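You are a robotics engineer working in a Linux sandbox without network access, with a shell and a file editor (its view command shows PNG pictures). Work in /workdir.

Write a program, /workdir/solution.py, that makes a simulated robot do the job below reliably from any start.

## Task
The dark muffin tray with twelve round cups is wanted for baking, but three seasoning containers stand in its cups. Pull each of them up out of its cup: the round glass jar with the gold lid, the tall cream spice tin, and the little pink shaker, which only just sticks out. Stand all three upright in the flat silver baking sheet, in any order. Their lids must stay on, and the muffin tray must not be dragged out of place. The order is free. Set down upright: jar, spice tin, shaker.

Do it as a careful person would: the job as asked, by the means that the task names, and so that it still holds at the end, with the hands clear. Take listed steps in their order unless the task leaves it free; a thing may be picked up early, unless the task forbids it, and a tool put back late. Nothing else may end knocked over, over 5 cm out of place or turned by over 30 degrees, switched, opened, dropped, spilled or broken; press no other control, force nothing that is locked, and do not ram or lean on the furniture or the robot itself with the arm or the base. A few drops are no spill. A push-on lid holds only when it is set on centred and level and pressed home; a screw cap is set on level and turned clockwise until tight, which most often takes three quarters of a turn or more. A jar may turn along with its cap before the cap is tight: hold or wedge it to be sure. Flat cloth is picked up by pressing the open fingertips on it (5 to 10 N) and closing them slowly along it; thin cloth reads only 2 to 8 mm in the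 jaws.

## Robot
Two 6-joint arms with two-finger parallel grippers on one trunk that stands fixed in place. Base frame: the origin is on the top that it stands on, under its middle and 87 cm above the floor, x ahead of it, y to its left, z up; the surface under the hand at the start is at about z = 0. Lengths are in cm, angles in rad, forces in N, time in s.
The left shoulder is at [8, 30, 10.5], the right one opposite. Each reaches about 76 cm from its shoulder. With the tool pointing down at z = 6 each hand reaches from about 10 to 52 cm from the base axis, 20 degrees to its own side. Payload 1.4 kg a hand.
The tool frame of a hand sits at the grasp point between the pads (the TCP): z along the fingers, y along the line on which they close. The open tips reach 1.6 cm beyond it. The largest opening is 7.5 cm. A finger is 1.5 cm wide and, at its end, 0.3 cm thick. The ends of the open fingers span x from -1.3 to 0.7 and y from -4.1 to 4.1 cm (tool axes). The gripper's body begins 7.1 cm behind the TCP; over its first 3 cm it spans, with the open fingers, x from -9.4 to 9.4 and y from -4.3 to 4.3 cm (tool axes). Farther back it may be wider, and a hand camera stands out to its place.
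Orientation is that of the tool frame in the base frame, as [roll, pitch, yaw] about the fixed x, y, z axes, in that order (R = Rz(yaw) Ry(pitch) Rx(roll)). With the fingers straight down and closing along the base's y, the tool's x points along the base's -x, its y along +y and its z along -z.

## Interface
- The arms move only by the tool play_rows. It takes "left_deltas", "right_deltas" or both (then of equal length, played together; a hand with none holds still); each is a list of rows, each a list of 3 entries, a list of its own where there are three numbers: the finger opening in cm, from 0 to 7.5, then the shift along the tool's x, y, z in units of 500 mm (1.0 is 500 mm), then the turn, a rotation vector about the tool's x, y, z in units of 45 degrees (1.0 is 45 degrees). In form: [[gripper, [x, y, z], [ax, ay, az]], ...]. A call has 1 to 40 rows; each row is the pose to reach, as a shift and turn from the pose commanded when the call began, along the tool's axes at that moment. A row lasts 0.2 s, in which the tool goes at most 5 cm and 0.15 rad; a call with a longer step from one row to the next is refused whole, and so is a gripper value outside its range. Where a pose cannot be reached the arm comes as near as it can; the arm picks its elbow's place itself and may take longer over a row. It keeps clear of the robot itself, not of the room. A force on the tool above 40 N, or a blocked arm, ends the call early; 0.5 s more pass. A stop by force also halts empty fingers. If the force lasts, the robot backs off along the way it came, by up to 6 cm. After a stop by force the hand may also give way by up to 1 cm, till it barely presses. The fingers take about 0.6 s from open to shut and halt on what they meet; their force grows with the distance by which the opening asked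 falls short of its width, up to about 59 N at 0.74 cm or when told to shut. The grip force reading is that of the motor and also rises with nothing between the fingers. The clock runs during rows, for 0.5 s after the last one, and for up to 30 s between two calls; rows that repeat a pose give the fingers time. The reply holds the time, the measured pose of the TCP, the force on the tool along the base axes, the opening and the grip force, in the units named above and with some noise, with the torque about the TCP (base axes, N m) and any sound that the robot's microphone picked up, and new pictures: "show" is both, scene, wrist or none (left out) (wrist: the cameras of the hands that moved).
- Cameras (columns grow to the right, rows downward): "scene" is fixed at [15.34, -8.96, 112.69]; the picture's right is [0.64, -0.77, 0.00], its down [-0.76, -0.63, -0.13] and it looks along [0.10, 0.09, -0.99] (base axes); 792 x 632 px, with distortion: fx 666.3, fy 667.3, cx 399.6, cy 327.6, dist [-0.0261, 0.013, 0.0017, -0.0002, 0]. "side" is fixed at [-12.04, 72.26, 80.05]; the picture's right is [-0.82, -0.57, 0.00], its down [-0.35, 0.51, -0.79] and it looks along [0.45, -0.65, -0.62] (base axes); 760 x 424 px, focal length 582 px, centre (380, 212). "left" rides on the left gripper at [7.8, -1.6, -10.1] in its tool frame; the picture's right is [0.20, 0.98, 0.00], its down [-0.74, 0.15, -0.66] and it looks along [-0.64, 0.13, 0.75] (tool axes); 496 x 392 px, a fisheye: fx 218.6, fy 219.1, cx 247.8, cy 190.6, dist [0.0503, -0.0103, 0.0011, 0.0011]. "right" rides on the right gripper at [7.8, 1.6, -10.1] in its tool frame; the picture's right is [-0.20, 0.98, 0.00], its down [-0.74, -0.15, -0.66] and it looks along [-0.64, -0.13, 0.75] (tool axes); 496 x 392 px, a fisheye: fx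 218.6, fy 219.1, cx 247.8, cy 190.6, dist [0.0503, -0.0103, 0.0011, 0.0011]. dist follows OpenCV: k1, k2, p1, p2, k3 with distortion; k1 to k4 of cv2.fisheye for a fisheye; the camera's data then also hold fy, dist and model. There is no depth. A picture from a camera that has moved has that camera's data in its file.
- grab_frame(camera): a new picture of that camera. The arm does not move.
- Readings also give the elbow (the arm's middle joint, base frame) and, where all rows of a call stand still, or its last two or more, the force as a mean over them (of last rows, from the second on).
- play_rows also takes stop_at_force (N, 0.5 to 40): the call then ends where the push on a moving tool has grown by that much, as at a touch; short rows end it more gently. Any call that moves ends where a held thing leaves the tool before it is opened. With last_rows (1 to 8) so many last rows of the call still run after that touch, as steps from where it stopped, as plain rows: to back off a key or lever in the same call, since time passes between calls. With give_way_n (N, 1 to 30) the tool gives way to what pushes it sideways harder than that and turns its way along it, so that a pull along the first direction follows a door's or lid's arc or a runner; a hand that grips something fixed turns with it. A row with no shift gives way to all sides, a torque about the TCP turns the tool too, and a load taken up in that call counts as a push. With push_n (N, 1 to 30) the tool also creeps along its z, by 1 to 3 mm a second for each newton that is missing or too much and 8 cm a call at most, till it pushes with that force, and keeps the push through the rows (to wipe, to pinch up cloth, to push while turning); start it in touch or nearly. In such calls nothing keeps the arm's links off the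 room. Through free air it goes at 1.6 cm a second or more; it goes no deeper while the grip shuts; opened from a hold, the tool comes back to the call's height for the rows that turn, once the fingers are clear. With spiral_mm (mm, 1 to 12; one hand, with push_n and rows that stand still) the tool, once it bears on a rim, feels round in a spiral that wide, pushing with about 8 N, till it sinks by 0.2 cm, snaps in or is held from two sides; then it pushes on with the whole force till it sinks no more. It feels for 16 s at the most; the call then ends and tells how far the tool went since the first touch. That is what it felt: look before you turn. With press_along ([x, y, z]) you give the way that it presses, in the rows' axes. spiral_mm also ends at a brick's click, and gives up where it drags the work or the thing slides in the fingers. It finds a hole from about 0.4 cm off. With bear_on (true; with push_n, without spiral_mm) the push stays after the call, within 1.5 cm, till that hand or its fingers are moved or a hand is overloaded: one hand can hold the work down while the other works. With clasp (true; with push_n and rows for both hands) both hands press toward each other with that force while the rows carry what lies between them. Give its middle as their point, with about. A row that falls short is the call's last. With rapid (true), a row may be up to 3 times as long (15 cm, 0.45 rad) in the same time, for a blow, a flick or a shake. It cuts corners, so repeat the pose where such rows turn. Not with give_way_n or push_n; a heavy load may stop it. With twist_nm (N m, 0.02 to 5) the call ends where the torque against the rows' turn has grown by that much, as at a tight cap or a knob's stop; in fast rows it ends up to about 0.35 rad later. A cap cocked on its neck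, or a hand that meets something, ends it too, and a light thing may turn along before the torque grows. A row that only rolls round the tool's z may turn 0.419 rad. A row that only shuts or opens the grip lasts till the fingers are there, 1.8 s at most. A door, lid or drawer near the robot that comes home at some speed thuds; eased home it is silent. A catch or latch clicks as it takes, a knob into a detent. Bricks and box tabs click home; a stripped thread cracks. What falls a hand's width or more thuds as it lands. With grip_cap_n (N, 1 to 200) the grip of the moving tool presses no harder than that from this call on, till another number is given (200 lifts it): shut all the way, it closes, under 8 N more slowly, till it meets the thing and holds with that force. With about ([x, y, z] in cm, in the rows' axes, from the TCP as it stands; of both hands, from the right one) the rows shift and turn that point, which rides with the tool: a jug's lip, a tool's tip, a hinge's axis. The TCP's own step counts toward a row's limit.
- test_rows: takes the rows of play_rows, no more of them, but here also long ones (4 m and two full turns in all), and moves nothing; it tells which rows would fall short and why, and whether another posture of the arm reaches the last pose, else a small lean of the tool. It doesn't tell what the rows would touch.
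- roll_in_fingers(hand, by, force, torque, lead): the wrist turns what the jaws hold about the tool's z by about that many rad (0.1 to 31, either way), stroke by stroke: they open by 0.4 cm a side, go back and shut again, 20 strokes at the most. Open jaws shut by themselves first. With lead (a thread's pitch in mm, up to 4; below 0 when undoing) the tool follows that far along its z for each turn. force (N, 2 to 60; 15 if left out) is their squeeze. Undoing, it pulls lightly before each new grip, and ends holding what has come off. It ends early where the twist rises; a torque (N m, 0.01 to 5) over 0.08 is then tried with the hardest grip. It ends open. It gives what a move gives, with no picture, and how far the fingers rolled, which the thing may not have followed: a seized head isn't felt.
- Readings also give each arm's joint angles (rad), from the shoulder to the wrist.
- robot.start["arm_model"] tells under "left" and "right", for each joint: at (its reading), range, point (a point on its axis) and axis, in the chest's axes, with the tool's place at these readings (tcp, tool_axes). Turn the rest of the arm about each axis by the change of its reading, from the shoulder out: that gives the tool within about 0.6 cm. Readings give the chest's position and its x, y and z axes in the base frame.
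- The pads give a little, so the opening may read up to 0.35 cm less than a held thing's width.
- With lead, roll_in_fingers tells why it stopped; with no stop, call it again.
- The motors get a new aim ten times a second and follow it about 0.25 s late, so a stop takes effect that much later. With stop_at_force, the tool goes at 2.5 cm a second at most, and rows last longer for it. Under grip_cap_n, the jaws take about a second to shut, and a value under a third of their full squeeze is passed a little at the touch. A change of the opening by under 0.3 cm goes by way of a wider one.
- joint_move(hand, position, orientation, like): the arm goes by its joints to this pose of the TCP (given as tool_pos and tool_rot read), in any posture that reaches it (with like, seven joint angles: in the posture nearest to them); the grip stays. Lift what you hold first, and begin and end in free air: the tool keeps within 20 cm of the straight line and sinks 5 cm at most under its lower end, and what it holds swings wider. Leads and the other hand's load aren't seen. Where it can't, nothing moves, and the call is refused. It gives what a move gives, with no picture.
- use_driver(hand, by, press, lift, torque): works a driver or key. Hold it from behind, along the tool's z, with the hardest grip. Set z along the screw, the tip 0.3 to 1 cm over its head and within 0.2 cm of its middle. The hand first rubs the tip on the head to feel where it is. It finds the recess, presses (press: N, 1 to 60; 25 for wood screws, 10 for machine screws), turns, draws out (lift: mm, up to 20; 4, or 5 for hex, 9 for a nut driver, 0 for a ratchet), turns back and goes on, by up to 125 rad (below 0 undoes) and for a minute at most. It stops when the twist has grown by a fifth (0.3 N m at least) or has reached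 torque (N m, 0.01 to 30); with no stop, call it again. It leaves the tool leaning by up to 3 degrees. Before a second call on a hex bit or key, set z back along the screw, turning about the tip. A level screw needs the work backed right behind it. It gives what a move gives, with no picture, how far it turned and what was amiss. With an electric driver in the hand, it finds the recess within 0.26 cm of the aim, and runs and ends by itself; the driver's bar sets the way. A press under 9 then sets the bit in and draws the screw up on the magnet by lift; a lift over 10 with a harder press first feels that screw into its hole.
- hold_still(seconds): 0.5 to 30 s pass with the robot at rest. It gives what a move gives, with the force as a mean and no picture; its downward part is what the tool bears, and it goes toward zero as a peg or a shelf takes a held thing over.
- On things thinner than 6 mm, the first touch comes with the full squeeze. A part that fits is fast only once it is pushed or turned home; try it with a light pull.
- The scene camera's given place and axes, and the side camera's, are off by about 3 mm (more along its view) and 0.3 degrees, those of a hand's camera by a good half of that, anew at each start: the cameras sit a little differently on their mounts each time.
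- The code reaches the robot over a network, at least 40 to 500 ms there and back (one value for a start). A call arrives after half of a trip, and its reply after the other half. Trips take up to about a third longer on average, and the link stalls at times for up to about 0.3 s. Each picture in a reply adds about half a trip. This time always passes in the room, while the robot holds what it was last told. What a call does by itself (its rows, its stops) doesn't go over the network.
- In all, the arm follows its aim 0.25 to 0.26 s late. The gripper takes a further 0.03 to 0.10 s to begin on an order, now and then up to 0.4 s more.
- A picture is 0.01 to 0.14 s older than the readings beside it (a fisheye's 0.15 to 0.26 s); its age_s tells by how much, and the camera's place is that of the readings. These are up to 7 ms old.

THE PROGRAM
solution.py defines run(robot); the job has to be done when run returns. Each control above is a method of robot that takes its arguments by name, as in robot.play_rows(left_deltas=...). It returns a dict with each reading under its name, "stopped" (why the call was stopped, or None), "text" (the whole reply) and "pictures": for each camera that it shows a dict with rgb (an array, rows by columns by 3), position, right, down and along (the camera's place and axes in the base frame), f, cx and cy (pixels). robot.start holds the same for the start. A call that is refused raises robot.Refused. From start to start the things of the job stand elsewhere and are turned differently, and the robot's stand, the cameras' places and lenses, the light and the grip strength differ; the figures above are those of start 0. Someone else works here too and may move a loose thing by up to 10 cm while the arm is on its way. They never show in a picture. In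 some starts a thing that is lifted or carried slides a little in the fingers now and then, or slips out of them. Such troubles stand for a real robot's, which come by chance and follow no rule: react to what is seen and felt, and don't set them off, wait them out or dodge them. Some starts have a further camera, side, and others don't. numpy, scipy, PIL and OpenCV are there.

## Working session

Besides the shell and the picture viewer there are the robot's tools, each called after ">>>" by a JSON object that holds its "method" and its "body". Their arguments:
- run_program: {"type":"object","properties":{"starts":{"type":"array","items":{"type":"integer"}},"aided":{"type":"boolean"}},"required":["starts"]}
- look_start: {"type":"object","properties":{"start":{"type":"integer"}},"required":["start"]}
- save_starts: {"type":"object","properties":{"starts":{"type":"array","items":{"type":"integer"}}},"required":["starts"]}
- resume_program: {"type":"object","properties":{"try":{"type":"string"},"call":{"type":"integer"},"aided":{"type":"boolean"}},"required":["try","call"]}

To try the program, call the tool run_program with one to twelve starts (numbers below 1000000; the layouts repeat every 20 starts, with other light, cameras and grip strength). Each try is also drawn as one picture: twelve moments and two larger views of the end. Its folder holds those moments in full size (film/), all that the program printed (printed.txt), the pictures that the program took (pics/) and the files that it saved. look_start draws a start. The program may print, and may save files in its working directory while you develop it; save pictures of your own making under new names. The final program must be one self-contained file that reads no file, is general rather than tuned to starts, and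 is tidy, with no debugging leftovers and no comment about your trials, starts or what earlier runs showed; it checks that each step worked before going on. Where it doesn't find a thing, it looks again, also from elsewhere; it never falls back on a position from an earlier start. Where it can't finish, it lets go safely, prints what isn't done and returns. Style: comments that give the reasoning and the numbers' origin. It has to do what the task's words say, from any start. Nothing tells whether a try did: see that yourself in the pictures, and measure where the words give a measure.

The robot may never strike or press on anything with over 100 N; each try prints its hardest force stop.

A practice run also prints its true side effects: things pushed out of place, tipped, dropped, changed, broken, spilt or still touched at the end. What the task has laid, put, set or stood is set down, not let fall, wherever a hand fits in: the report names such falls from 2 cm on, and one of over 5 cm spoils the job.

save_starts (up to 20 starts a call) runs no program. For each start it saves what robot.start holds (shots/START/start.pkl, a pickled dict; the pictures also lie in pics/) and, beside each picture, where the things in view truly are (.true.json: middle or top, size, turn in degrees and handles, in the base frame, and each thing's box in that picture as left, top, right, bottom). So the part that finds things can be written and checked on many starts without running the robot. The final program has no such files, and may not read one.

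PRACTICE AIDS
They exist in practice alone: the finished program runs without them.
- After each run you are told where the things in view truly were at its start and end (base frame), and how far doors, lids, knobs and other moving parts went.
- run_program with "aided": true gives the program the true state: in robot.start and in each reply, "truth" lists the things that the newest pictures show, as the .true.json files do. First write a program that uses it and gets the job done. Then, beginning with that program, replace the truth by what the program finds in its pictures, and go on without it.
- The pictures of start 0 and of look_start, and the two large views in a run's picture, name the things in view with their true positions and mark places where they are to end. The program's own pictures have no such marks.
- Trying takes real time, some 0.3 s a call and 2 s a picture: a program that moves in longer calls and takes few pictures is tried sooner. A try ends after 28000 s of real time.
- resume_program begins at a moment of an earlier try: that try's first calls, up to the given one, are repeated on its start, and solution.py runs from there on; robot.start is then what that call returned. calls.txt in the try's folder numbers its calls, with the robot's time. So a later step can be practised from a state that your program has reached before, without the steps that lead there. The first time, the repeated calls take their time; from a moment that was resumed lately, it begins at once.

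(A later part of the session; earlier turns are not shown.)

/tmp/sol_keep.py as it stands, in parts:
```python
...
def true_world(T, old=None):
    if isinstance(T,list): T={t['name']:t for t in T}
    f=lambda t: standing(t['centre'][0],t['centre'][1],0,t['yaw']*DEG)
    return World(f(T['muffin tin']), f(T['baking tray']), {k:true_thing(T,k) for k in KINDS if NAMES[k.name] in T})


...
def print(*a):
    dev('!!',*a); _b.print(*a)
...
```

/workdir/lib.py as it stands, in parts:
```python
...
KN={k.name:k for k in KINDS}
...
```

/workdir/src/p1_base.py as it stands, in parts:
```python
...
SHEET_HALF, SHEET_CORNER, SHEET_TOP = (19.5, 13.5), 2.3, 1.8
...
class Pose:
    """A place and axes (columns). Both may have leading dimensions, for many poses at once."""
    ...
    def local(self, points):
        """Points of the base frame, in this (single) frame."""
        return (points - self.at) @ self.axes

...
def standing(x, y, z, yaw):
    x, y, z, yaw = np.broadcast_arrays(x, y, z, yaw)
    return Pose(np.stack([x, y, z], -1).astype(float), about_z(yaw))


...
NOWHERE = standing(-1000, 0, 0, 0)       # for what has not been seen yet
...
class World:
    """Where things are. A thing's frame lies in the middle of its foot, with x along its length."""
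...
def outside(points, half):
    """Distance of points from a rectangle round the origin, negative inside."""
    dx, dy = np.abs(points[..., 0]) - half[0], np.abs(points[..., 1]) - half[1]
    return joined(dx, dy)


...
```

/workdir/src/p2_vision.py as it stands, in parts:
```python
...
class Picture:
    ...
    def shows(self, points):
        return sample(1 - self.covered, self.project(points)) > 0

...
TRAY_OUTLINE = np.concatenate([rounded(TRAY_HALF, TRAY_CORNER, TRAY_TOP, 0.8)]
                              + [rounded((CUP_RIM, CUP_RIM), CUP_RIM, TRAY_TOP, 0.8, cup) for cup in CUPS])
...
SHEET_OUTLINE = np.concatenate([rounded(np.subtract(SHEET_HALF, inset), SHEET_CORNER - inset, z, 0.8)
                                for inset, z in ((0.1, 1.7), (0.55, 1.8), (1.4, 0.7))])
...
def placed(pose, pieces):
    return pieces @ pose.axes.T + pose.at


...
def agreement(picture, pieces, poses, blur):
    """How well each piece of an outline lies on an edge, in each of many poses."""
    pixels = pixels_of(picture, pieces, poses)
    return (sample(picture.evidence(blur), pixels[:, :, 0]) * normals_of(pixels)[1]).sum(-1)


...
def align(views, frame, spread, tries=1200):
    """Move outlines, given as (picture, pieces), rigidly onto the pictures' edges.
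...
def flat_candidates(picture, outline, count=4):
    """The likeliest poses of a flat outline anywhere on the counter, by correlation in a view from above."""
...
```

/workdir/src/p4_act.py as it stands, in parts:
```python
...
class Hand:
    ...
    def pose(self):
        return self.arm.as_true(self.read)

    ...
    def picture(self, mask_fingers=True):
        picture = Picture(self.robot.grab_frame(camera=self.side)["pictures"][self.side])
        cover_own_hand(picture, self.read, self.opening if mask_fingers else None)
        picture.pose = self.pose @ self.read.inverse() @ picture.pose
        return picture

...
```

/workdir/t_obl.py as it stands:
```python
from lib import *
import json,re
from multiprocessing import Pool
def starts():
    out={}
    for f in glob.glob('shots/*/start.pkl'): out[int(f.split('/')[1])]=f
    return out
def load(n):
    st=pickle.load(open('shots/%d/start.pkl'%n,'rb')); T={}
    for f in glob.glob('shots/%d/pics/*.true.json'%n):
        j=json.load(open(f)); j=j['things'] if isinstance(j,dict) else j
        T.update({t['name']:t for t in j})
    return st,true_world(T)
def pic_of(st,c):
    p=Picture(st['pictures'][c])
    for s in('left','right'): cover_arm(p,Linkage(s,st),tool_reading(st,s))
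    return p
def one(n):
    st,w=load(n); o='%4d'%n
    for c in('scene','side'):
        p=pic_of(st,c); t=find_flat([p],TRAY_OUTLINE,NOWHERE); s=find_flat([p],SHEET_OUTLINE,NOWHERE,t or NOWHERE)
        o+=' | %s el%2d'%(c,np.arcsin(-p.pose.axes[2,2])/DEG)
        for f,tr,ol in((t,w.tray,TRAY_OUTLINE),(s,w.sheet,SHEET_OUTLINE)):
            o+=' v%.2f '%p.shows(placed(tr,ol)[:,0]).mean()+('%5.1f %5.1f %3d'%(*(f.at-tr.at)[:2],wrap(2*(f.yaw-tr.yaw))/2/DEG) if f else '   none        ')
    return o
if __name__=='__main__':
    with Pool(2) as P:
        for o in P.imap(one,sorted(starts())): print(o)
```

View /workdir/v/ob2.png

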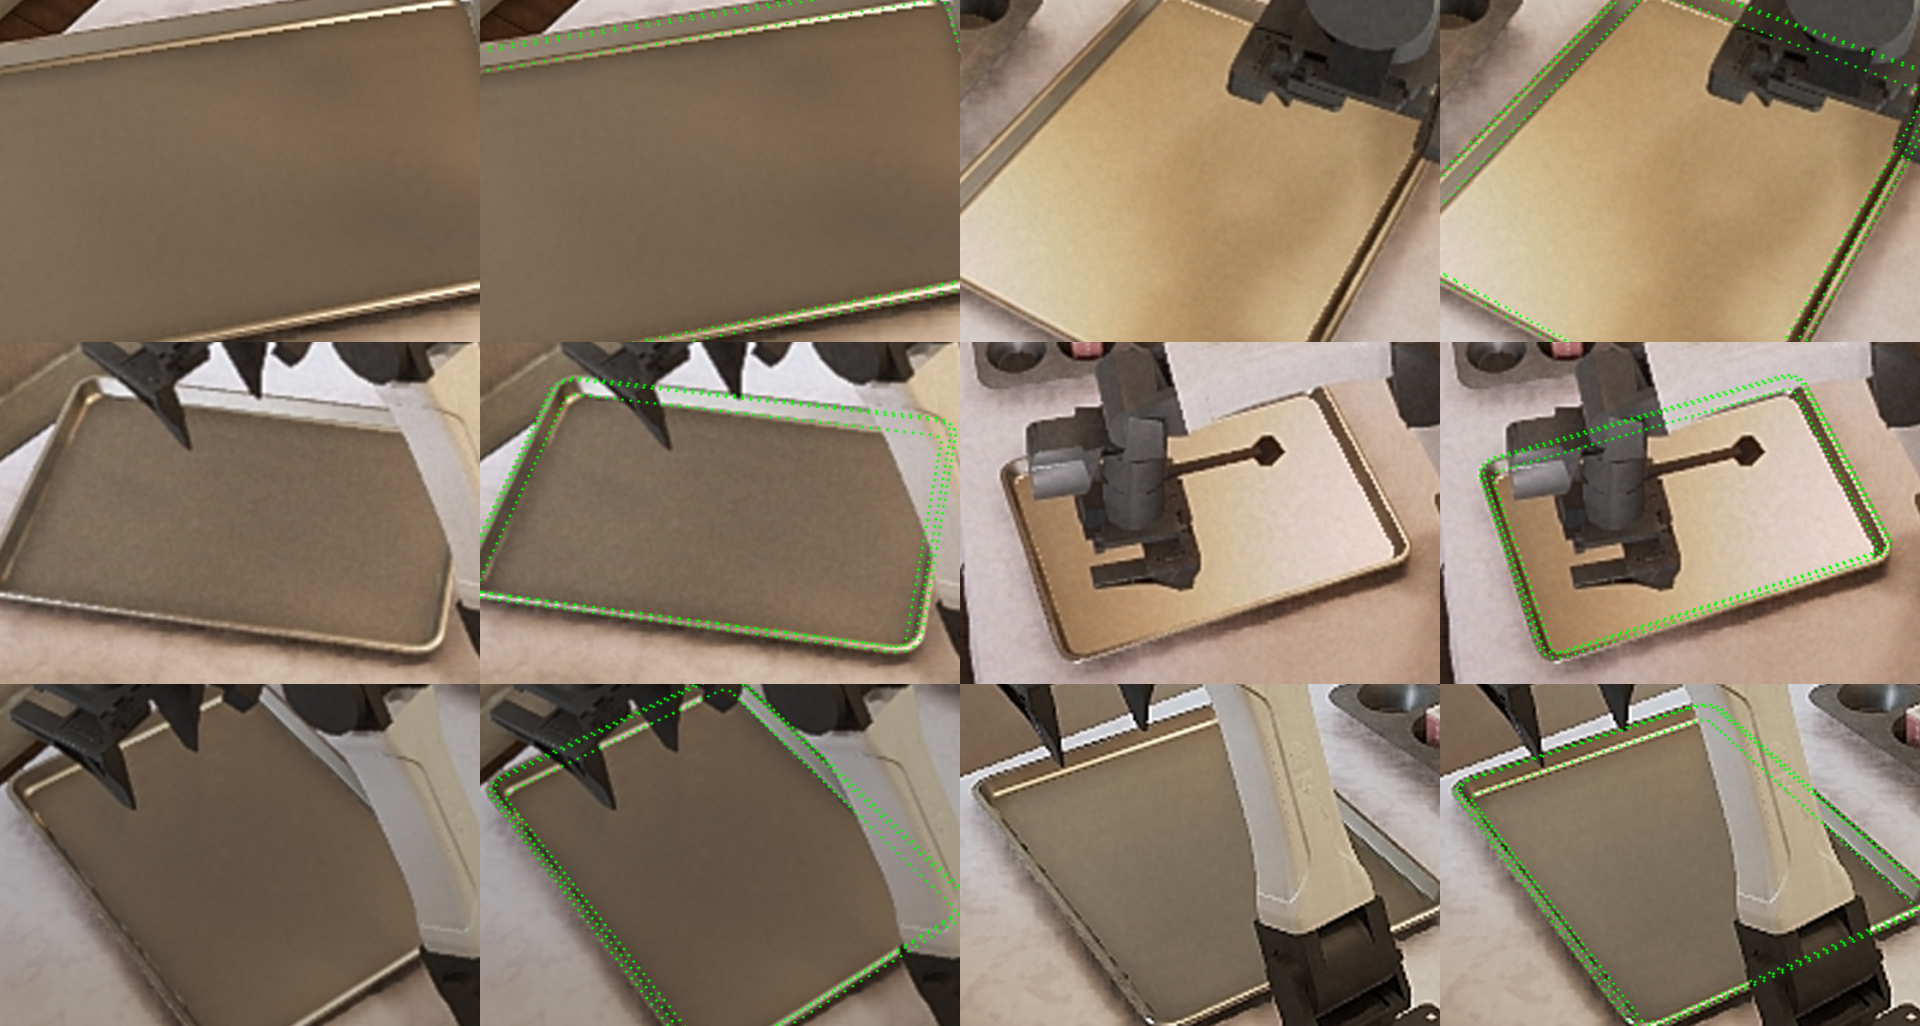

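```bash
cd /workdir && export OMP_NUM_THREADS=1 && cat > mk_obl.py <<'E'
# start pictures (scene and side) of every start with truth
from t_obl import *
out={}
for n in starts():
    st,w=load(n); out[n]=(st,w)
for d in sorted(glob.glob('runs/0[123]*_start*')):
    n=int(d.split('start')[1])
    if n in out or not os.path.exists(d+'/log.pkl'): continue
    e=pickle.load(open(d+'/log.pkl','rb'))[0][2]
    if not e.get('truth'): continue
    try: w=true_world(e['truth'])
    except KeyError: continue
    e['pictures']={k:{**p,'rgb':cv2.imdecode(p['rgb'],1)} for k,p in e['pictures'].items()}
    out[n]=(e,w)
os.makedirs('ds2',exist_ok=True)
for n,(st,w) in out.items():
    st['pictures']={k:st['pictures'][k] for k in('scene','side')}
    pickle.dump((st,(w.tray.at,w.tray.axes),(w.sheet.at,w.sheet.axes),{k.name:(p.at,p.axes) for k,p in w.things.items()}),open('ds2/%d.pkl'%n,'wb'))
print(len(out))
E
python mk_obl.py; cat > t_obl3.py <<'E'
from t_obl import *
def load2(n):
    st,t,s,th=pickle.load(open('ds2/%d.pkl'%n,'rb')); return st,World(Pose(*t),Pose(*s),{KN[k]:Pose(*p) for k,p in th.items()})
NS=sorted(int(f[4:-4]) for f in glob.glob('ds2/*.pkl'))
def fitted(picture,outline,guess,hide=False,spread=0.4):
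    pieces=placed(guess,outline); keep=picture.shows(pieces[:,0]); share=keep.mean()
    if share<0.3: return 0,share,guess
    if hide:
        s=picture.pose.at-pieces[:,0]; ex=guess.local(pieces[:,0]+s*((SHEET_TOP-pieces[:,0,2])/s[:,2])[:,None])
        keep&=(pieces[:,0,2]>1)|(outside(ex,SHEET_HALF)<-0.55)
    pieces=pieces[keep]
    m=align([(picture,pieces)],guess,(spread,spread,0,0,0,0.015),300).motion
    return agreement(picture,pieces,m[None],0.6).mean(),share,m@guess
def one(n):
    st,w=load2(n); p=pic_of(st,'side'); R={}
    t=fitted(p,TRAY_OUTLINE,w.tray); off=t[2].at-w.tray.at if t[0]>0.4 else 0
    C=[g for g in flat_candidates(p,SHEET_OUTLINE) if np.linalg.norm(g.at-w.tray.at)>21]
    key=lambda f:(f[0]-0.5)*f[1]
    for hide in (False,True):
        b=max([fitted(p,SHEET_OUTLINE,g,hide) for g in C],key=key,default=(0,0,NOWHERE)); R['plain',hide]=b
        b=max([b]+[fitted(p,SHEET_OUTLINE,b[2]@standing(u,v,0,0),hide) for u,v in((1.5,0),(-1.5,0),(0,1.5),(0,-1.5))],key=key); R['plus',hide]=b
        b=R['plain',hide]
        b=max([b]+[fitted(p,SHEET_OUTLINE,b[2]@standing(u,v,0,0),hide) for u in(-1.7,0,1.7) for v in (-1.7,0,1.7) if u or v],key=key); R['grid',hide]=b
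        R['true',hide]=fitted(p,SHEET_OUTLINE,w.sheet,hide)
    return n,{k:(f,s,np.linalg.norm(q.at-w.sheet.at-off)) for k,(f,s,q) in R.items()}
if __name__=='__main__':
    with Pool(2) as P: R=dict(P.map(one,NS))
    for k in next(iter(R.values())):
        a=np.array([r[k] for r in R.values()]); ok=a[:,0]>0.68
        print(k,'n',len(a),'found',ok.sum(),'err>1.2:',(ok&(a[:,2]>1.2)).sum(),'err>4:',(ok&(a[:,2]>4)).sum(),'| 0.6-0.68:',((a[:,0]>.6)&~ok).sum(),'of these >1.2',((a[:,0]>.6)&~ok&(a[:,2]>1.2)).sum(),'med err %.2f'%np.median(a[ok,2]))
    for n,r in R.items():
        if r['grid',True][2]>1.2 or r['grid',True][0]<0.68: print(n,{k[0]:np.round(v,2).tolist() for k,v in r.items() if k[1]})
E
time python t_obl3.py
```

```text
96
('plain', False) n 96 found 78 err>1.2: 10 err>4: 1 | 0.6-0.68: 12 of these >1.2 6 med err 0.40
('plus', False) n 96 found 87 err>1.2: 7 err>4: 1 | 0.6-0.68: 5 of these >1.2 2 med err 0.29
('grid', False) n 96 found 88 err>1.2: 6 err>4: 1 | 0.6-0.68: 4 of these >1.2 2 med err 0.30
('true', False) n 96 found 86 err>1.2: 0 err>4: 0 | 0.6-0.68: 3 of these >1.2 0 med err 0.24
('plain', True) n 96 found 78 err>1.2: 10 err>4: 1 | 0.6-0.68: 12 of these >1.2 5 med err 0.40
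('plus', True) n 96 found 88 err>1.2: 5 err>4: 1 | 0.6-0.68: 3 of these >1.2 1 med err 0.27
('grid', True) n 96 found 89 err>1.2: 4 err>4: 1 | 0.6-0.68: 2 of these >1.2 1 med err 0.29
('true', True) n 96 found 87 err>1.2: 0 err>4: 0 | 0.6-0.68: 3 of these >1.2 0 med err 0.23
2 {'plain': [0.68, 0.44, 58.03], 'plus': [0.68, 0.44, 58.03], 'grid': [0.68, 0.44, 58.03], 'true': [0.9, 0.36, 0.16]}
15 {'plain': [0.61, 0.84, 0.35], 'plus': [0.61, 0.84, 0.35], 'grid': [0.61, 0.84, 0.35], 'true': [0.61, 0.84, 0.29]}
18 {'plain': [0.78, 0.76, 1.65], 'plus': [0.78, 0.76, 1.65], 'grid': [0.78, 0.76, 1.65], 'true': [0.77, 0.73, 0.37]}
19 {'plain': [0.46, 0.69, 98.09], 'plus': [0.46, 0.69, 98.09], 'grid': [0.46, 0.69, 98.09], 'true': [0.0, 0.28, 0.4]}
22 {'plain': [0.68, 0.84, 2.82], 'plus': [0.68, 0.84, 2.82], 'grid': [0.68, 0.84, 2.82], 'true': [0.68, 0.82, 0.15]}
107 {'plain': [0.47, 0.41, 25.04], 'plus': [0.48, 0.39, 26.01], 'grid': [0.48, 0.38, 26.09], 'true': [0.0, 0.27, 0.21]}
135 {'plain': [0.52, 0.35, 8.78], 'plus': [0.58, 0.35, 9.43], 'grid': [0.59, 0.35, 9.67], 'true': [0.0, 0.29, 0.36]}
153 {'plain': [0.51, 0.7, 18.78], 'plus': [0.51, 0.7, 18.78], 'grid': [0.51, 0.7, 18.78], 'true': [0.79, 0.49, 0.18]}
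167 {'plain': [0.55, 0.39, 25.87], 'plus': [0.57, 0.37, 26.17], 'grid': [0.57, 0.37, 26.17], 'true': [0.0, 0.26, 0.18]}
1011 {'plain': [0.76, 0.67, 2.4], 'plus': [0.76, 0.67, 2.4], 'grid': [0.76, 0.67, 2.4], 'true': [0.83, 0.61, 0.3]}
1012 {'plain': [0.63, 0.78, 1.42], 'plus': [0.65, 0.78, 2.01], 'grid': [0.64, 0.78, 2.1], 'true': [0.62, 0.76, 0.39]}
real	1m32.927s
user	3m0.573s
sys	0m1.439s
```

```bash
cd /workdir; ls; cat build.sh; wc -l src/*.py; diff -r src keep/src_031 && echo same
```

```text
build.sh
cam.py
dh
ds
ds2
ed.py
err.pkl
keep
kin.py
lib.py
mk_cases.py
mk_held.py
mk_obl.py
mk_scene.py
pics
rd.py
rs.py
runs
shots
solution.py
src
start0
summ.py
t_39.py
t_arm.py
t_cams.py
t_ch.py
t_col.py
t_col2.py
t_deep.py
t_e.py
t_e2.py
t_e3.py
t_err.py
t_err2.py
t_err3.py
t_fa.py
t_fb.py
t_feat.py
t_ft.py
t_gate.py
t_h.py
t_hb.py
t_ih.py
t_inset.py
t_int.py
t_lid.py
t_lid2.py
t_ly.py
t_ly2.py
t_ly3.py
t_o.py
t_obl.py
t_obl2.py
t_obl3.py
t_pad.py
t_par.py
t_park.py
t_plan.py
t_plan2.py
t_pop.py
t_pre.py
t_s.py
t_sc.py
t_set.py
t_sh.py
t_sh2.py
t_short.py
t_sl2.py
t_slide.py
t_snd.py
t_td.py
t_v.py
t_w.py
t_x5.py
t_z.py
t_z2.py
tw.py
v
#!/bin/bash
# build.sh dev|final
cd /workdir
if [ "$1" = final ]; then for f in src/p?_*.py; do grep -v '# DEV$' $f; echo; echo; done | sed -e :a -e '/^\n*$/{$d;N;ba' -e '}' > solution.py
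else for f in src/p?_*.py tw.py src/dev.py $2; do cat $f; echo; echo; done > solution.py; fi
python3 -c "import ast;ast.parse(open('solution.py').read())" && wc -l solution.py
    35 src/dev.py
   369 src/p1_base.py
   602 src/p2_vision.py
   298 src/p3_plan.py
   483 src/p4_act.py
    19 src/rec.py
   104 src/x1.py
    25 src/x2.py
    32 src/x3.py
    52 src/x4.py
    38 src/x5.py
    18 src/x6.py
    19 src/x7.py
    14 src/x8.py
    14 src/x9.py
  2122 total
same
```

```bash
cd /workdir; cat src/p1_base.py
```

```text
"""Move the jar, the spice tin and the shaker from the muffin tray to the baking sheet.

Lengths are in cm, angles in rad, forces in N; places are in the base frame.
"""
import itertools
from contextlib import contextmanager
from dataclasses import dataclass, field, replace
from functools import cached_property

import cv2
import numpy as np
from scipy.ndimage import gaussian_filter1d, maximum_filter1d, median_filter, uniform_filter1d
from scipy.spatial.transform import Rotation, Slerp

UP = np.array([0.0, 0.0, 1.0])
DEG = np.pi / 180

# ------------------------------------------------------------------ the things

# Measured sizes of the muffin tray (four by three conical cups) and of the baking sheet.
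TRAY_HALF, TRAY_CORNER, TRAY_TOP = (17.5, 13.25), 2.5, 3.3
CUPS = np.array([(u, v) for u in (-12, -4, 4, 12) for v in (-8.25, 0, 8.25)])
CUP_RIM, CUP_SEAT = 3.5, 3.0       # the jar and the tin are too wide to sink below the seat
CUP_WALL = (2.5, 3.05, CUP_RIM), (0.4, CUP_SEAT, TRAY_TOP)      # radii and their heights
SHEET_HALF, SHEET_CORNER, SHEET_TOP = (19.5, 13.5), 2.3, 1.8
SHEET_FLOOR_HALF, SHEET_FLOOR = (17.75, 11.75), 0.4
SHEET_WALL = (-1.75, -1.4, -0.6), (SHEET_FLOOR, 0.7, SHEET_TOP)      # distances from its outer edge and their heights


@dataclass(frozen=True, eq=False)
class Kind:
    name: str
    half: tuple        # half length and half width of the body
    height: float      # with the lid
    lid: float         # height of the lid
    rounding: float    # rounded edges show this far inside the box or the cylinder
    is_round: bool
    hold: float        # the pads pinch it this high over its foot
    short: float       # and this far short of its axis
    play: float        # how much wider than the body the jaws open on the way in
    lean: float        # best lean of the fingers from straight down


# The pads reach 2.5 to 3 cm up from where they pinch, and they pop a push-on lid if they bear on it.
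# So the tin is held low, with 3 cm to slide before they meet its brim, and with their middle on its
# axis so that it slides without swinging. The shaker is held deep in its cup, by steep fingers that fit in
# beside it. The jar is held at the height of its weight, with its lid just clear of the gripper's body.
JAR = Kind("jar", (3.1, 3.1), 10.2, 1.2, 0.1, True, 5.0, 0.0, 1.3, 45 * DEG)
TIN = Kind("spice tin", (2.5, 1.75), 9.6, 0.5, 0.1, False, 2.4, 0.75, 3.0, 30 * DEG)
SHAKER = Kind("shaker", (1.7, 1.4), 4.7, 0.5, 0.0, False, 1.7, -0.1, 0.9, 15 * DEG)
KINDS = (JAR, TIN, SHAKER)
STANDS = 20 * DEG       # a thing that leans more than this has toppled


def about_z(angle):
    """Rotation matrices about the vertical."""
    cos, sin = np.cos(angle), np.sin(angle)
    return np.stack([cos, -sin, 0 * cos, sin, cos, 0 * cos, 0 * cos, 0 * cos, 0 * cos + 1], -1).reshape(np.shape(angle) + (3, 3))


def turned(rotvec):
    return Rotation.from_rotvec(np.reshape(rotvec, (-1, 3))).as_matrix().reshape(np.shape(rotvec) + (3,))


def turn_between(start, end):
    """Rotation vector, in base axes, that takes the axes `start` to `end`."""
    return Rotation.from_matrix(end @ start.T).as_rotvec()


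def wrap(angle):
    return (angle + np.pi) % (2 * np.pi) - np.pi


@dataclass
class Pose:
    """A place and axes (columns). Both may have leading dimensions, for many poses at once."""
    at: np.ndarray
    axes: np.ndarray

    def __getitem__(self, index):
        return Pose(self.at[index], self.axes[index])

    def __matmul__(self, other):
        return Pose(self.at + (self.axes @ other.at[..., None])[..., 0], self.axes @ other.axes)

    def inverse(self):
        back = np.swapaxes(self.axes, -1, -2)
        return Pose(-(back @ self.at[..., None])[..., 0], back)

    def place(self, points):
        """Points given in this frame, in the base frame."""
        return points @ np.swapaxes(self.axes, -1, -2) + self.at[..., None, :]

    def local(self, points):
        """Points of the base frame, in this (single) frame."""
        return (points - self.at) @ self.axes

    def shifted(self, by):
        return Pose(self.at + by, self.axes)

    def backed(self, by):
        """Moved back along its own z."""
        return Pose(self.at - by * self.axes[..., 2], self.axes)

    @property
    def yaw(self):
        return np.arctan2(self.axes[..., 1, 0], self.axes[..., 0, 0])


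def standing(x, y, z, yaw):
    x, y, z, yaw = np.broadcast_arrays(x, y, z, yaw)
    return Pose(np.stack([x, y, z], -1).astype(float), about_z(yaw))


def leaning(at, heading, lean):
    """Tool poses whose jaws close level and whose fingers lean from straight down toward `heading`."""
    heading, lean, _ = np.broadcast_arrays(heading, lean, np.asarray(at)[..., 0])
    ch, sh, cl, sl = np.cos(heading), np.sin(heading), np.cos(lean), np.sin(lean)
    columns = ([-cl * ch, -cl * sh, -sl], [-sh, ch, 0 * ch], [sl * ch, sl * sh, -cl])
    axes = np.stack([np.stack(c, -1) for c in columns], -1)
    return Pose(np.broadcast_to(at, heading.shape + (3,)).astype(float), axes)


NOWHERE = standing(-1000, 0, 0, 0)       # for what has not been seen yet


def close_to(pose, other, distance, angle):
    return np.linalg.norm(pose.at - other.at) < distance and np.linalg.norm(turn_between(pose.axes, other.axes)) < angle


@dataclass
class World:
    """Where things are. A thing's frame lies in the middle of its foot, with x along its length."""
    tray: Pose
    sheet: Pose
    things: dict = field(default_factory=dict)

    def without(self, kind):
        return replace(self, things={k: p for k, p in self.things.items() if k is not kind})

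    def with_thing(self, kind, pose):
        return replace(self, things={**self.things, kind: pose})

    def with_flats(self, tray, sheet):
        """The tray and the sheet in new places. What stands on them goes along."""
        things = dict(self.things)
        for before, now, half in ((self.tray, tray, TRAY_HALF), (self.sheet, sheet, SHEET_HALF)):
            things.update({kind: now @ before.inverse() @ pose for kind, pose in self.things.items()
                           if outside(before.local(pose.at), half) < 0})
        return World(tray, sheet, things)


def outside(points, half):
    """Distance of points from a rectangle round the origin, negative inside."""
    dx, dy = np.abs(points[..., 0]) - half[0], np.abs(points[..., 1]) - half[1]
    return joined(dx, dy)


def joined(a, b):
    """Signed distance from a body, given the signed distances along two crossing directions."""
    return np.hypot(np.maximum(a, 0), np.maximum(b, 0)) + np.minimum(np.maximum(a, b), 0)


def from_thing(kind, pose, points):
    q = pose.local(points)
    side = np.hypot(q[..., 0], q[..., 1]) - kind.half[0] if kind.is_round else outside(q, kind.half)
    return joined(side, np.abs(q[..., 2] - kind.height / 2) - kind.height / 2)


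def skin(kind, rings=5):
    """Rings of eight points round a thing, from its foot to its top."""
    angle = np.arange(8) * np.pi / 4
    ring = np.stack([np.cos(angle), np.sin(angle)], -1)
    ring = (ring if kind.is_round else np.round(ring)) * kind.half
    return np.array([(x, y, z) for z in np.linspace(0, kind.height, rings) for x, y in ring])


def middle_of(kind, pose):
    return Pose(pose.at + pose.axes[..., 2] * kind.height / 2, pose.axes)


def tilt_of(pose):
    return np.arccos(np.clip(pose.axes[..., 2, 2], -1, 1))


def from_ground(world, points):
    """Distance from the counter, the sheet's rim and the tray, the latter taken as a solid block."""
    z = points[..., 2]
    tray = joined(outside(world.tray.local(points), TRAY_HALF), z - TRAY_TOP)
    rim_half = (SHEET_HALF[0] - SHEET_FLOOR_HALF[0]) / 2
    rim = joined(np.abs(outside(world.sheet.local(points), SHEET_HALF) + rim_half) - rim_half, z - SHEET_TOP)
    return np.minimum(np.minimum(tray, rim), z - SHEET_FLOOR)


def ground_height(world, points):
    """What a thing comes to rest on under these points."""
    in_tray, off_sheet = world.tray.local(points), outside(world.sheet.local(points), SHEET_HALF)
    column = np.clip(np.floor(in_tray[..., 0] / 8) * 8 + 4, -12, 12)
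    row = np.clip(np.round(in_tray[..., 1] / 8.25), -1, 1) * 8.25
    off_cup = np.hypot(in_tray[..., 0] - column, in_tray[..., 1] - row)
    return np.select([off_sheet < 0, outside(in_tray, TRAY_HALF) < 0], [np.interp(off_sheet, *SHEET_WALL), np.interp(off_cup, *CUP_WALL)])


def let_down(kind, middles, world):
    """Poses of a thing, given those of its middle, moved straight down or up till it touches the ground."""
    poses = middles.backed(kind.height / 2)
    points = poses.place(skin(kind, 11))
    return poses.shifted(UP * (ground_height(world, points) - points[..., 2]).max(-1)[..., None])


def settled(kind, poses, world):
    """Many poses, each let down and tipped step by step to where its middle lies lowest: where it would rest.

    What has an end in a cup is only let down, as it may be wedged there at any angle.
    """
    middles, rows = middle_of(kind, poses), np.arange(len(poses.at))
    points = let_down(kind, middles, world).place(skin(kind))
    loose = ~((points[..., 2] < TRAY_TOP - 0.05) & (outside(world.tray.local(points), TRAY_HALF) < 0)).any(1)
    for step in np.array([16, 16, 16, 8, 8, 4, 2, 1]) * DEG:
        level = np.swapaxes(middles.axes, 1, 2) * (1, 1, 0)      # it tips about those of its axes that lie level
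        tips = turned(step * loose[:, None, None] * np.concatenate([0 * level[:, :1], level, -level], 1))
        trials = middle_of(kind, let_down(kind, Pose(middles.at[:, None], tips @ middles.axes[:, None]), world))
        middles = trials[rows, (trials.at[..., 2] + 0.01 * (np.arange(7) > 0)).argmin(1)]
    return middles.backed(kind.height / 2)


def from_things(world, points):
    gap = np.full(points.shape[:-1], np.inf)
    for kind, pose in world.things.items():
        gap = np.minimum(gap, from_thing(kind, pose, points))
    return gap


# ------------------------------------------------------------------ the arms

FULL_OPENING = 7.5
FINGER_TIPS = 1.6      # beyond the TCP
PINCH = 0.9            # the pads press hardest near their tips, this far beyond the TCP
MAST_RADIUS, SHOULDER_RADIUS = 5.5, 6.0      # the trunk at the origin and the arms' own mounts


def finger_corners(opening):
    """The corners of each finger and points along its outer edge, in tool axes."""
    one = np.array([(0.7, 0, 1.6), (-1.3, 0, 1.6), (-1.3, 0.3, 1.6), *np.linspace((0.7, 0.3, 1.6), (0.7, 1.2, -1.5), 12),
                    (0.7, 3.1, -5.6), (0.7, 2.8, -7.1), (0.7, 0, -7.1), (-7.5, 0, -7.1)]) + (0, opening / 2, 0)
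    return np.array([one, one * (1, -1, 1)])


def tool_reading(reply, side):
    return Pose(np.array(reply[f"{side}_tool_pos"]), Rotation.from_euler("xyz", reply[f"{side}_tool_rot"]).as_matrix())


class Linkage:
    """One arm: a base turn, three parallel pitch joints, a wrist yaw and a roll whose axes cross."""

    def __init__(self, side, start):
        model, chest = start["arm_model"][side], np.array(start["chest position"])
        point, axis = np.array(model["point"]) + chest, np.array(model["axis"])
        self.side, self.sign = side, 1 if side == "left" else -1
        self.base = point[0, :2]
        self.shoulder = np.linalg.norm(point[1, :2] - self.base), point[1, 2]
        forearm = point[4] - point[3]
        cross = point[6] + axis[6] * ((point[5] - point[6]) @ axis[6])
        self.links = [np.linalg.norm(v) for v in (point[3] - point[1], forearm, cross - point[4])]
        self.cross = np.array(model["tool_axes"]) @ (cross - model["tcp"] - chest)
        # The forearm is cranked: it does not point the way that the joint readings add up to.
        self.crank = model["at"][1] + model["at"][3] - np.arctan2(np.linalg.norm(forearm[:2]), forearm[2])
        self.limits = np.array(model["range"])[[1, 3, 4, 5, 6]]
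        # The readings err as if each joint's zero were off by a degree or two, and besides by small
        # shifts of the base and of the tool. These twelve numbers are learnt from the hand's camera.
        self.offsets = np.zeros(12)
        self.doubt = np.diag(np.square([1.7 * DEG] * 6 + [0.7, 0.7, 0.15] + [0.2] * 3))
        self.home = self.joint_motions(tool_reading(start, side))[:3]
        self.tried = []       # the tool poses at which it has set out to grip something

    def bearing(self, at):
        return np.arctan2(at[..., 1] - self.base[1], at[..., 0] - self.base[0])

    def distance(self, at):
        return np.linalg.norm(at[..., :2] - self.base, axis=-1)

    def solve(self, tool):
        """For tool poses: the reserve to the limits of reach (cm), the wrist's yaw and the joints' places."""
        upper, fore, short = self.links
        cross = tool.at + tool.axes @ self.cross
        bearing = self.bearing(cross)
        out = about_z(bearing)[..., 0]
        across = np.cross(UP, out)
        x, z = tool.axes[..., 0], tool.axes[..., 2]
        yaw = np.arcsin(np.clip((z * across).sum(-1), -1, 1))
        pitch = np.arctan2((z * out).sum(-1), z[..., 2]) % (2 * np.pi)

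        def pointing(angle):
            return out * np.sin(angle)[..., None] + UP * np.cos(angle)[..., None]

        shoulder = np.append(self.base, self.shoulder[1]) + out * self.shoulder[0]
        wrist = cross - short * pointing(pitch)
        span = np.linalg.norm(wrist - shoulder, axis=-1)
        bend = np.arccos(np.clip((span ** 2 - upper ** 2 - fore ** 2) / (2 * upper * fore), -1, 1))
        raised = (np.arctan2(((wrist - shoulder) * out).sum(-1), (wrist - shoulder)[..., 2])
                  - np.arctan2(fore * np.sin(bend), upper + fore * np.cos(bend)))
        unrolled = np.cross(across, pointing(pitch))
        roll = np.arctan2((x * np.cross(z, unrolled)).sum(-1), (x * unrolled).sum(-1))
        joints = np.stack([raised, bend + self.crank, pitch - raised - bend - self.crank, yaw + np.pi / 2, roll], -1)
        to_limit = np.minimum(joints - self.limits[:, 0], self.limits[:, 1] - joints).min(-1)
        # An angle counts by the arc that it moves the tool through, on a lever of about 15 cm.
        reserve = np.minimum(upper + fore - span, 15 * np.minimum(to_limit, 110 * DEG - np.abs(bearing)))
        return reserve, yaw, np.stack([shoulder, shoulder + upper * pointing(raised), wrist, cross], -2)

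    def joint_motions(self, tool):
        """The tool's shift and turn (rows) for a small turn of each joint (columns)."""
        shoulder, elbow, wrist, cross = np.moveaxis(self.solve(tool)[2], -2, 0)
        across = about_z(self.bearing(cross))[..., 1]
        base = 0 * cross + np.append(self.base, 0)
        axes = np.stack([0 * cross + UP, across, across, across, np.cross(across, cross - wrist) / self.links[2],
                         tool.axes[..., 2]], -2)
        levers = tool.at[..., None, :] - np.stack([base, shoulder, elbow, wrist, cross, cross], -2)
        return np.swapaxes(np.concatenate([np.cross(axes, levers), axes], -1), -1, -2)

    def error_terms(self, tool):
        """How the tool's error depends on the offsets. Its place reads about true where the arm starts."""
        terms = np.zeros(tool.at.shape[:-1] + (6, 12))
        terms[..., :6] = self.joint_motions(tool)
        terms[..., :3, :6] -= self.home
        terms[..., :3, 6:9], terms[..., :3, 9:] = np.eye(3), tool.axes
        return terms

    def corrected(self, tool, near, sign):
        error = sign * self.error_terms(near) @ self.offsets
        return Pose(tool.at + error[..., :3], turned(error[..., 3:]) @ tool.axes)

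    def as_true(self, read):
        return self.corrected(read, read, 1)

    def as_read(self, true):
        return self.corrected(true, self.corrected(true, true, -1), -1)

    def learn(self, read, error, information):
        """A Kalman update by the error that is left at this pose, as the hand's camera has measured it."""
        # Sag and friction add about a millimetre and a third of a degree from one pose to the next.
        self.doubt = self.doubt + np.diag(np.square([0.2 * DEG] * 6 + [0.1] * 6))
        terms = self.error_terms(read)
        self.doubt = np.linalg.inv(np.linalg.inv(self.doubt) + terms.T @ information @ terms)
        self.offsets = self.offsets + self.doubt @ terms.T @ information @ error

    def hand_balls(self):
        """Balls (x, y, z, radius in tool axes) that cover the gripper's body, its motor and its camera."""
        body = [(x, y, -8.6, 1.7) for x in (0, -4, -8) for y in (-3.3, 0, 3.3)]
        corners = [(-8.6, y, -7.2, 1.9) for y in (-3.3, 3.3)]
        motor = [(-4.4, 0, z, 3.4) for z in (-12, -16)]
        camera = [(7.8, -1.6 * self.sign, -10.1, 2.0), (5, -1.1 * self.sign, -11.5, 1.2), (2, -0.5 * self.sign, -13, 1.2)]
        return np.array(body + corners + motor + camera)

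    @staticmethod
    def finger_balls(opening):
        """The same for the fingers: thin at the tips, ribbed and broad toward the body."""
        one = np.array([(-0.3, 0.1, 0.9, 0.8), (-0.4, 0.4, -1.2, 1.0), (-0.5, 1.0, -3.6, 1.3), (-0.5, 1.6, -6.2, 1.6),
                        (-3.5, 0.3, -3.5, 1.0), (-6.5, 0.3, -6.2, 1.0)]) + (0, opening / 2, 0, 0)
        return np.concatenate([one, one * (1, -1, 1, 1)])

    @staticmethod
    def arm_balls(joints):
        """Centres and radii of balls along the upper arm, the forearm, the wrist and the motor that juts from it."""
        share = np.array([0.25, 0.5, 0.75, 1.0])[:, None]
        centres = [joints[..., k, None, :] * (1 - share) + joints[..., k + 1, None, :] * share for k in range(3)]
        shoulder, _, wrist, cross = np.moveaxis(joints[..., None, :], -3, 0)
        jut = np.cross(cross - wrist, np.cross(UP, cross - shoulder))
        centres.append(cross + jut / np.linalg.norm(jut, axis=-1, keepdims=True) * [[4.5], [7.5]])
        return np.concatenate(centres, -2), np.array([4, 4, 4.5, 6, 5, 4, 4, 5, 4.5, 4.5, 4.5, 4.5, 4, 4])
```

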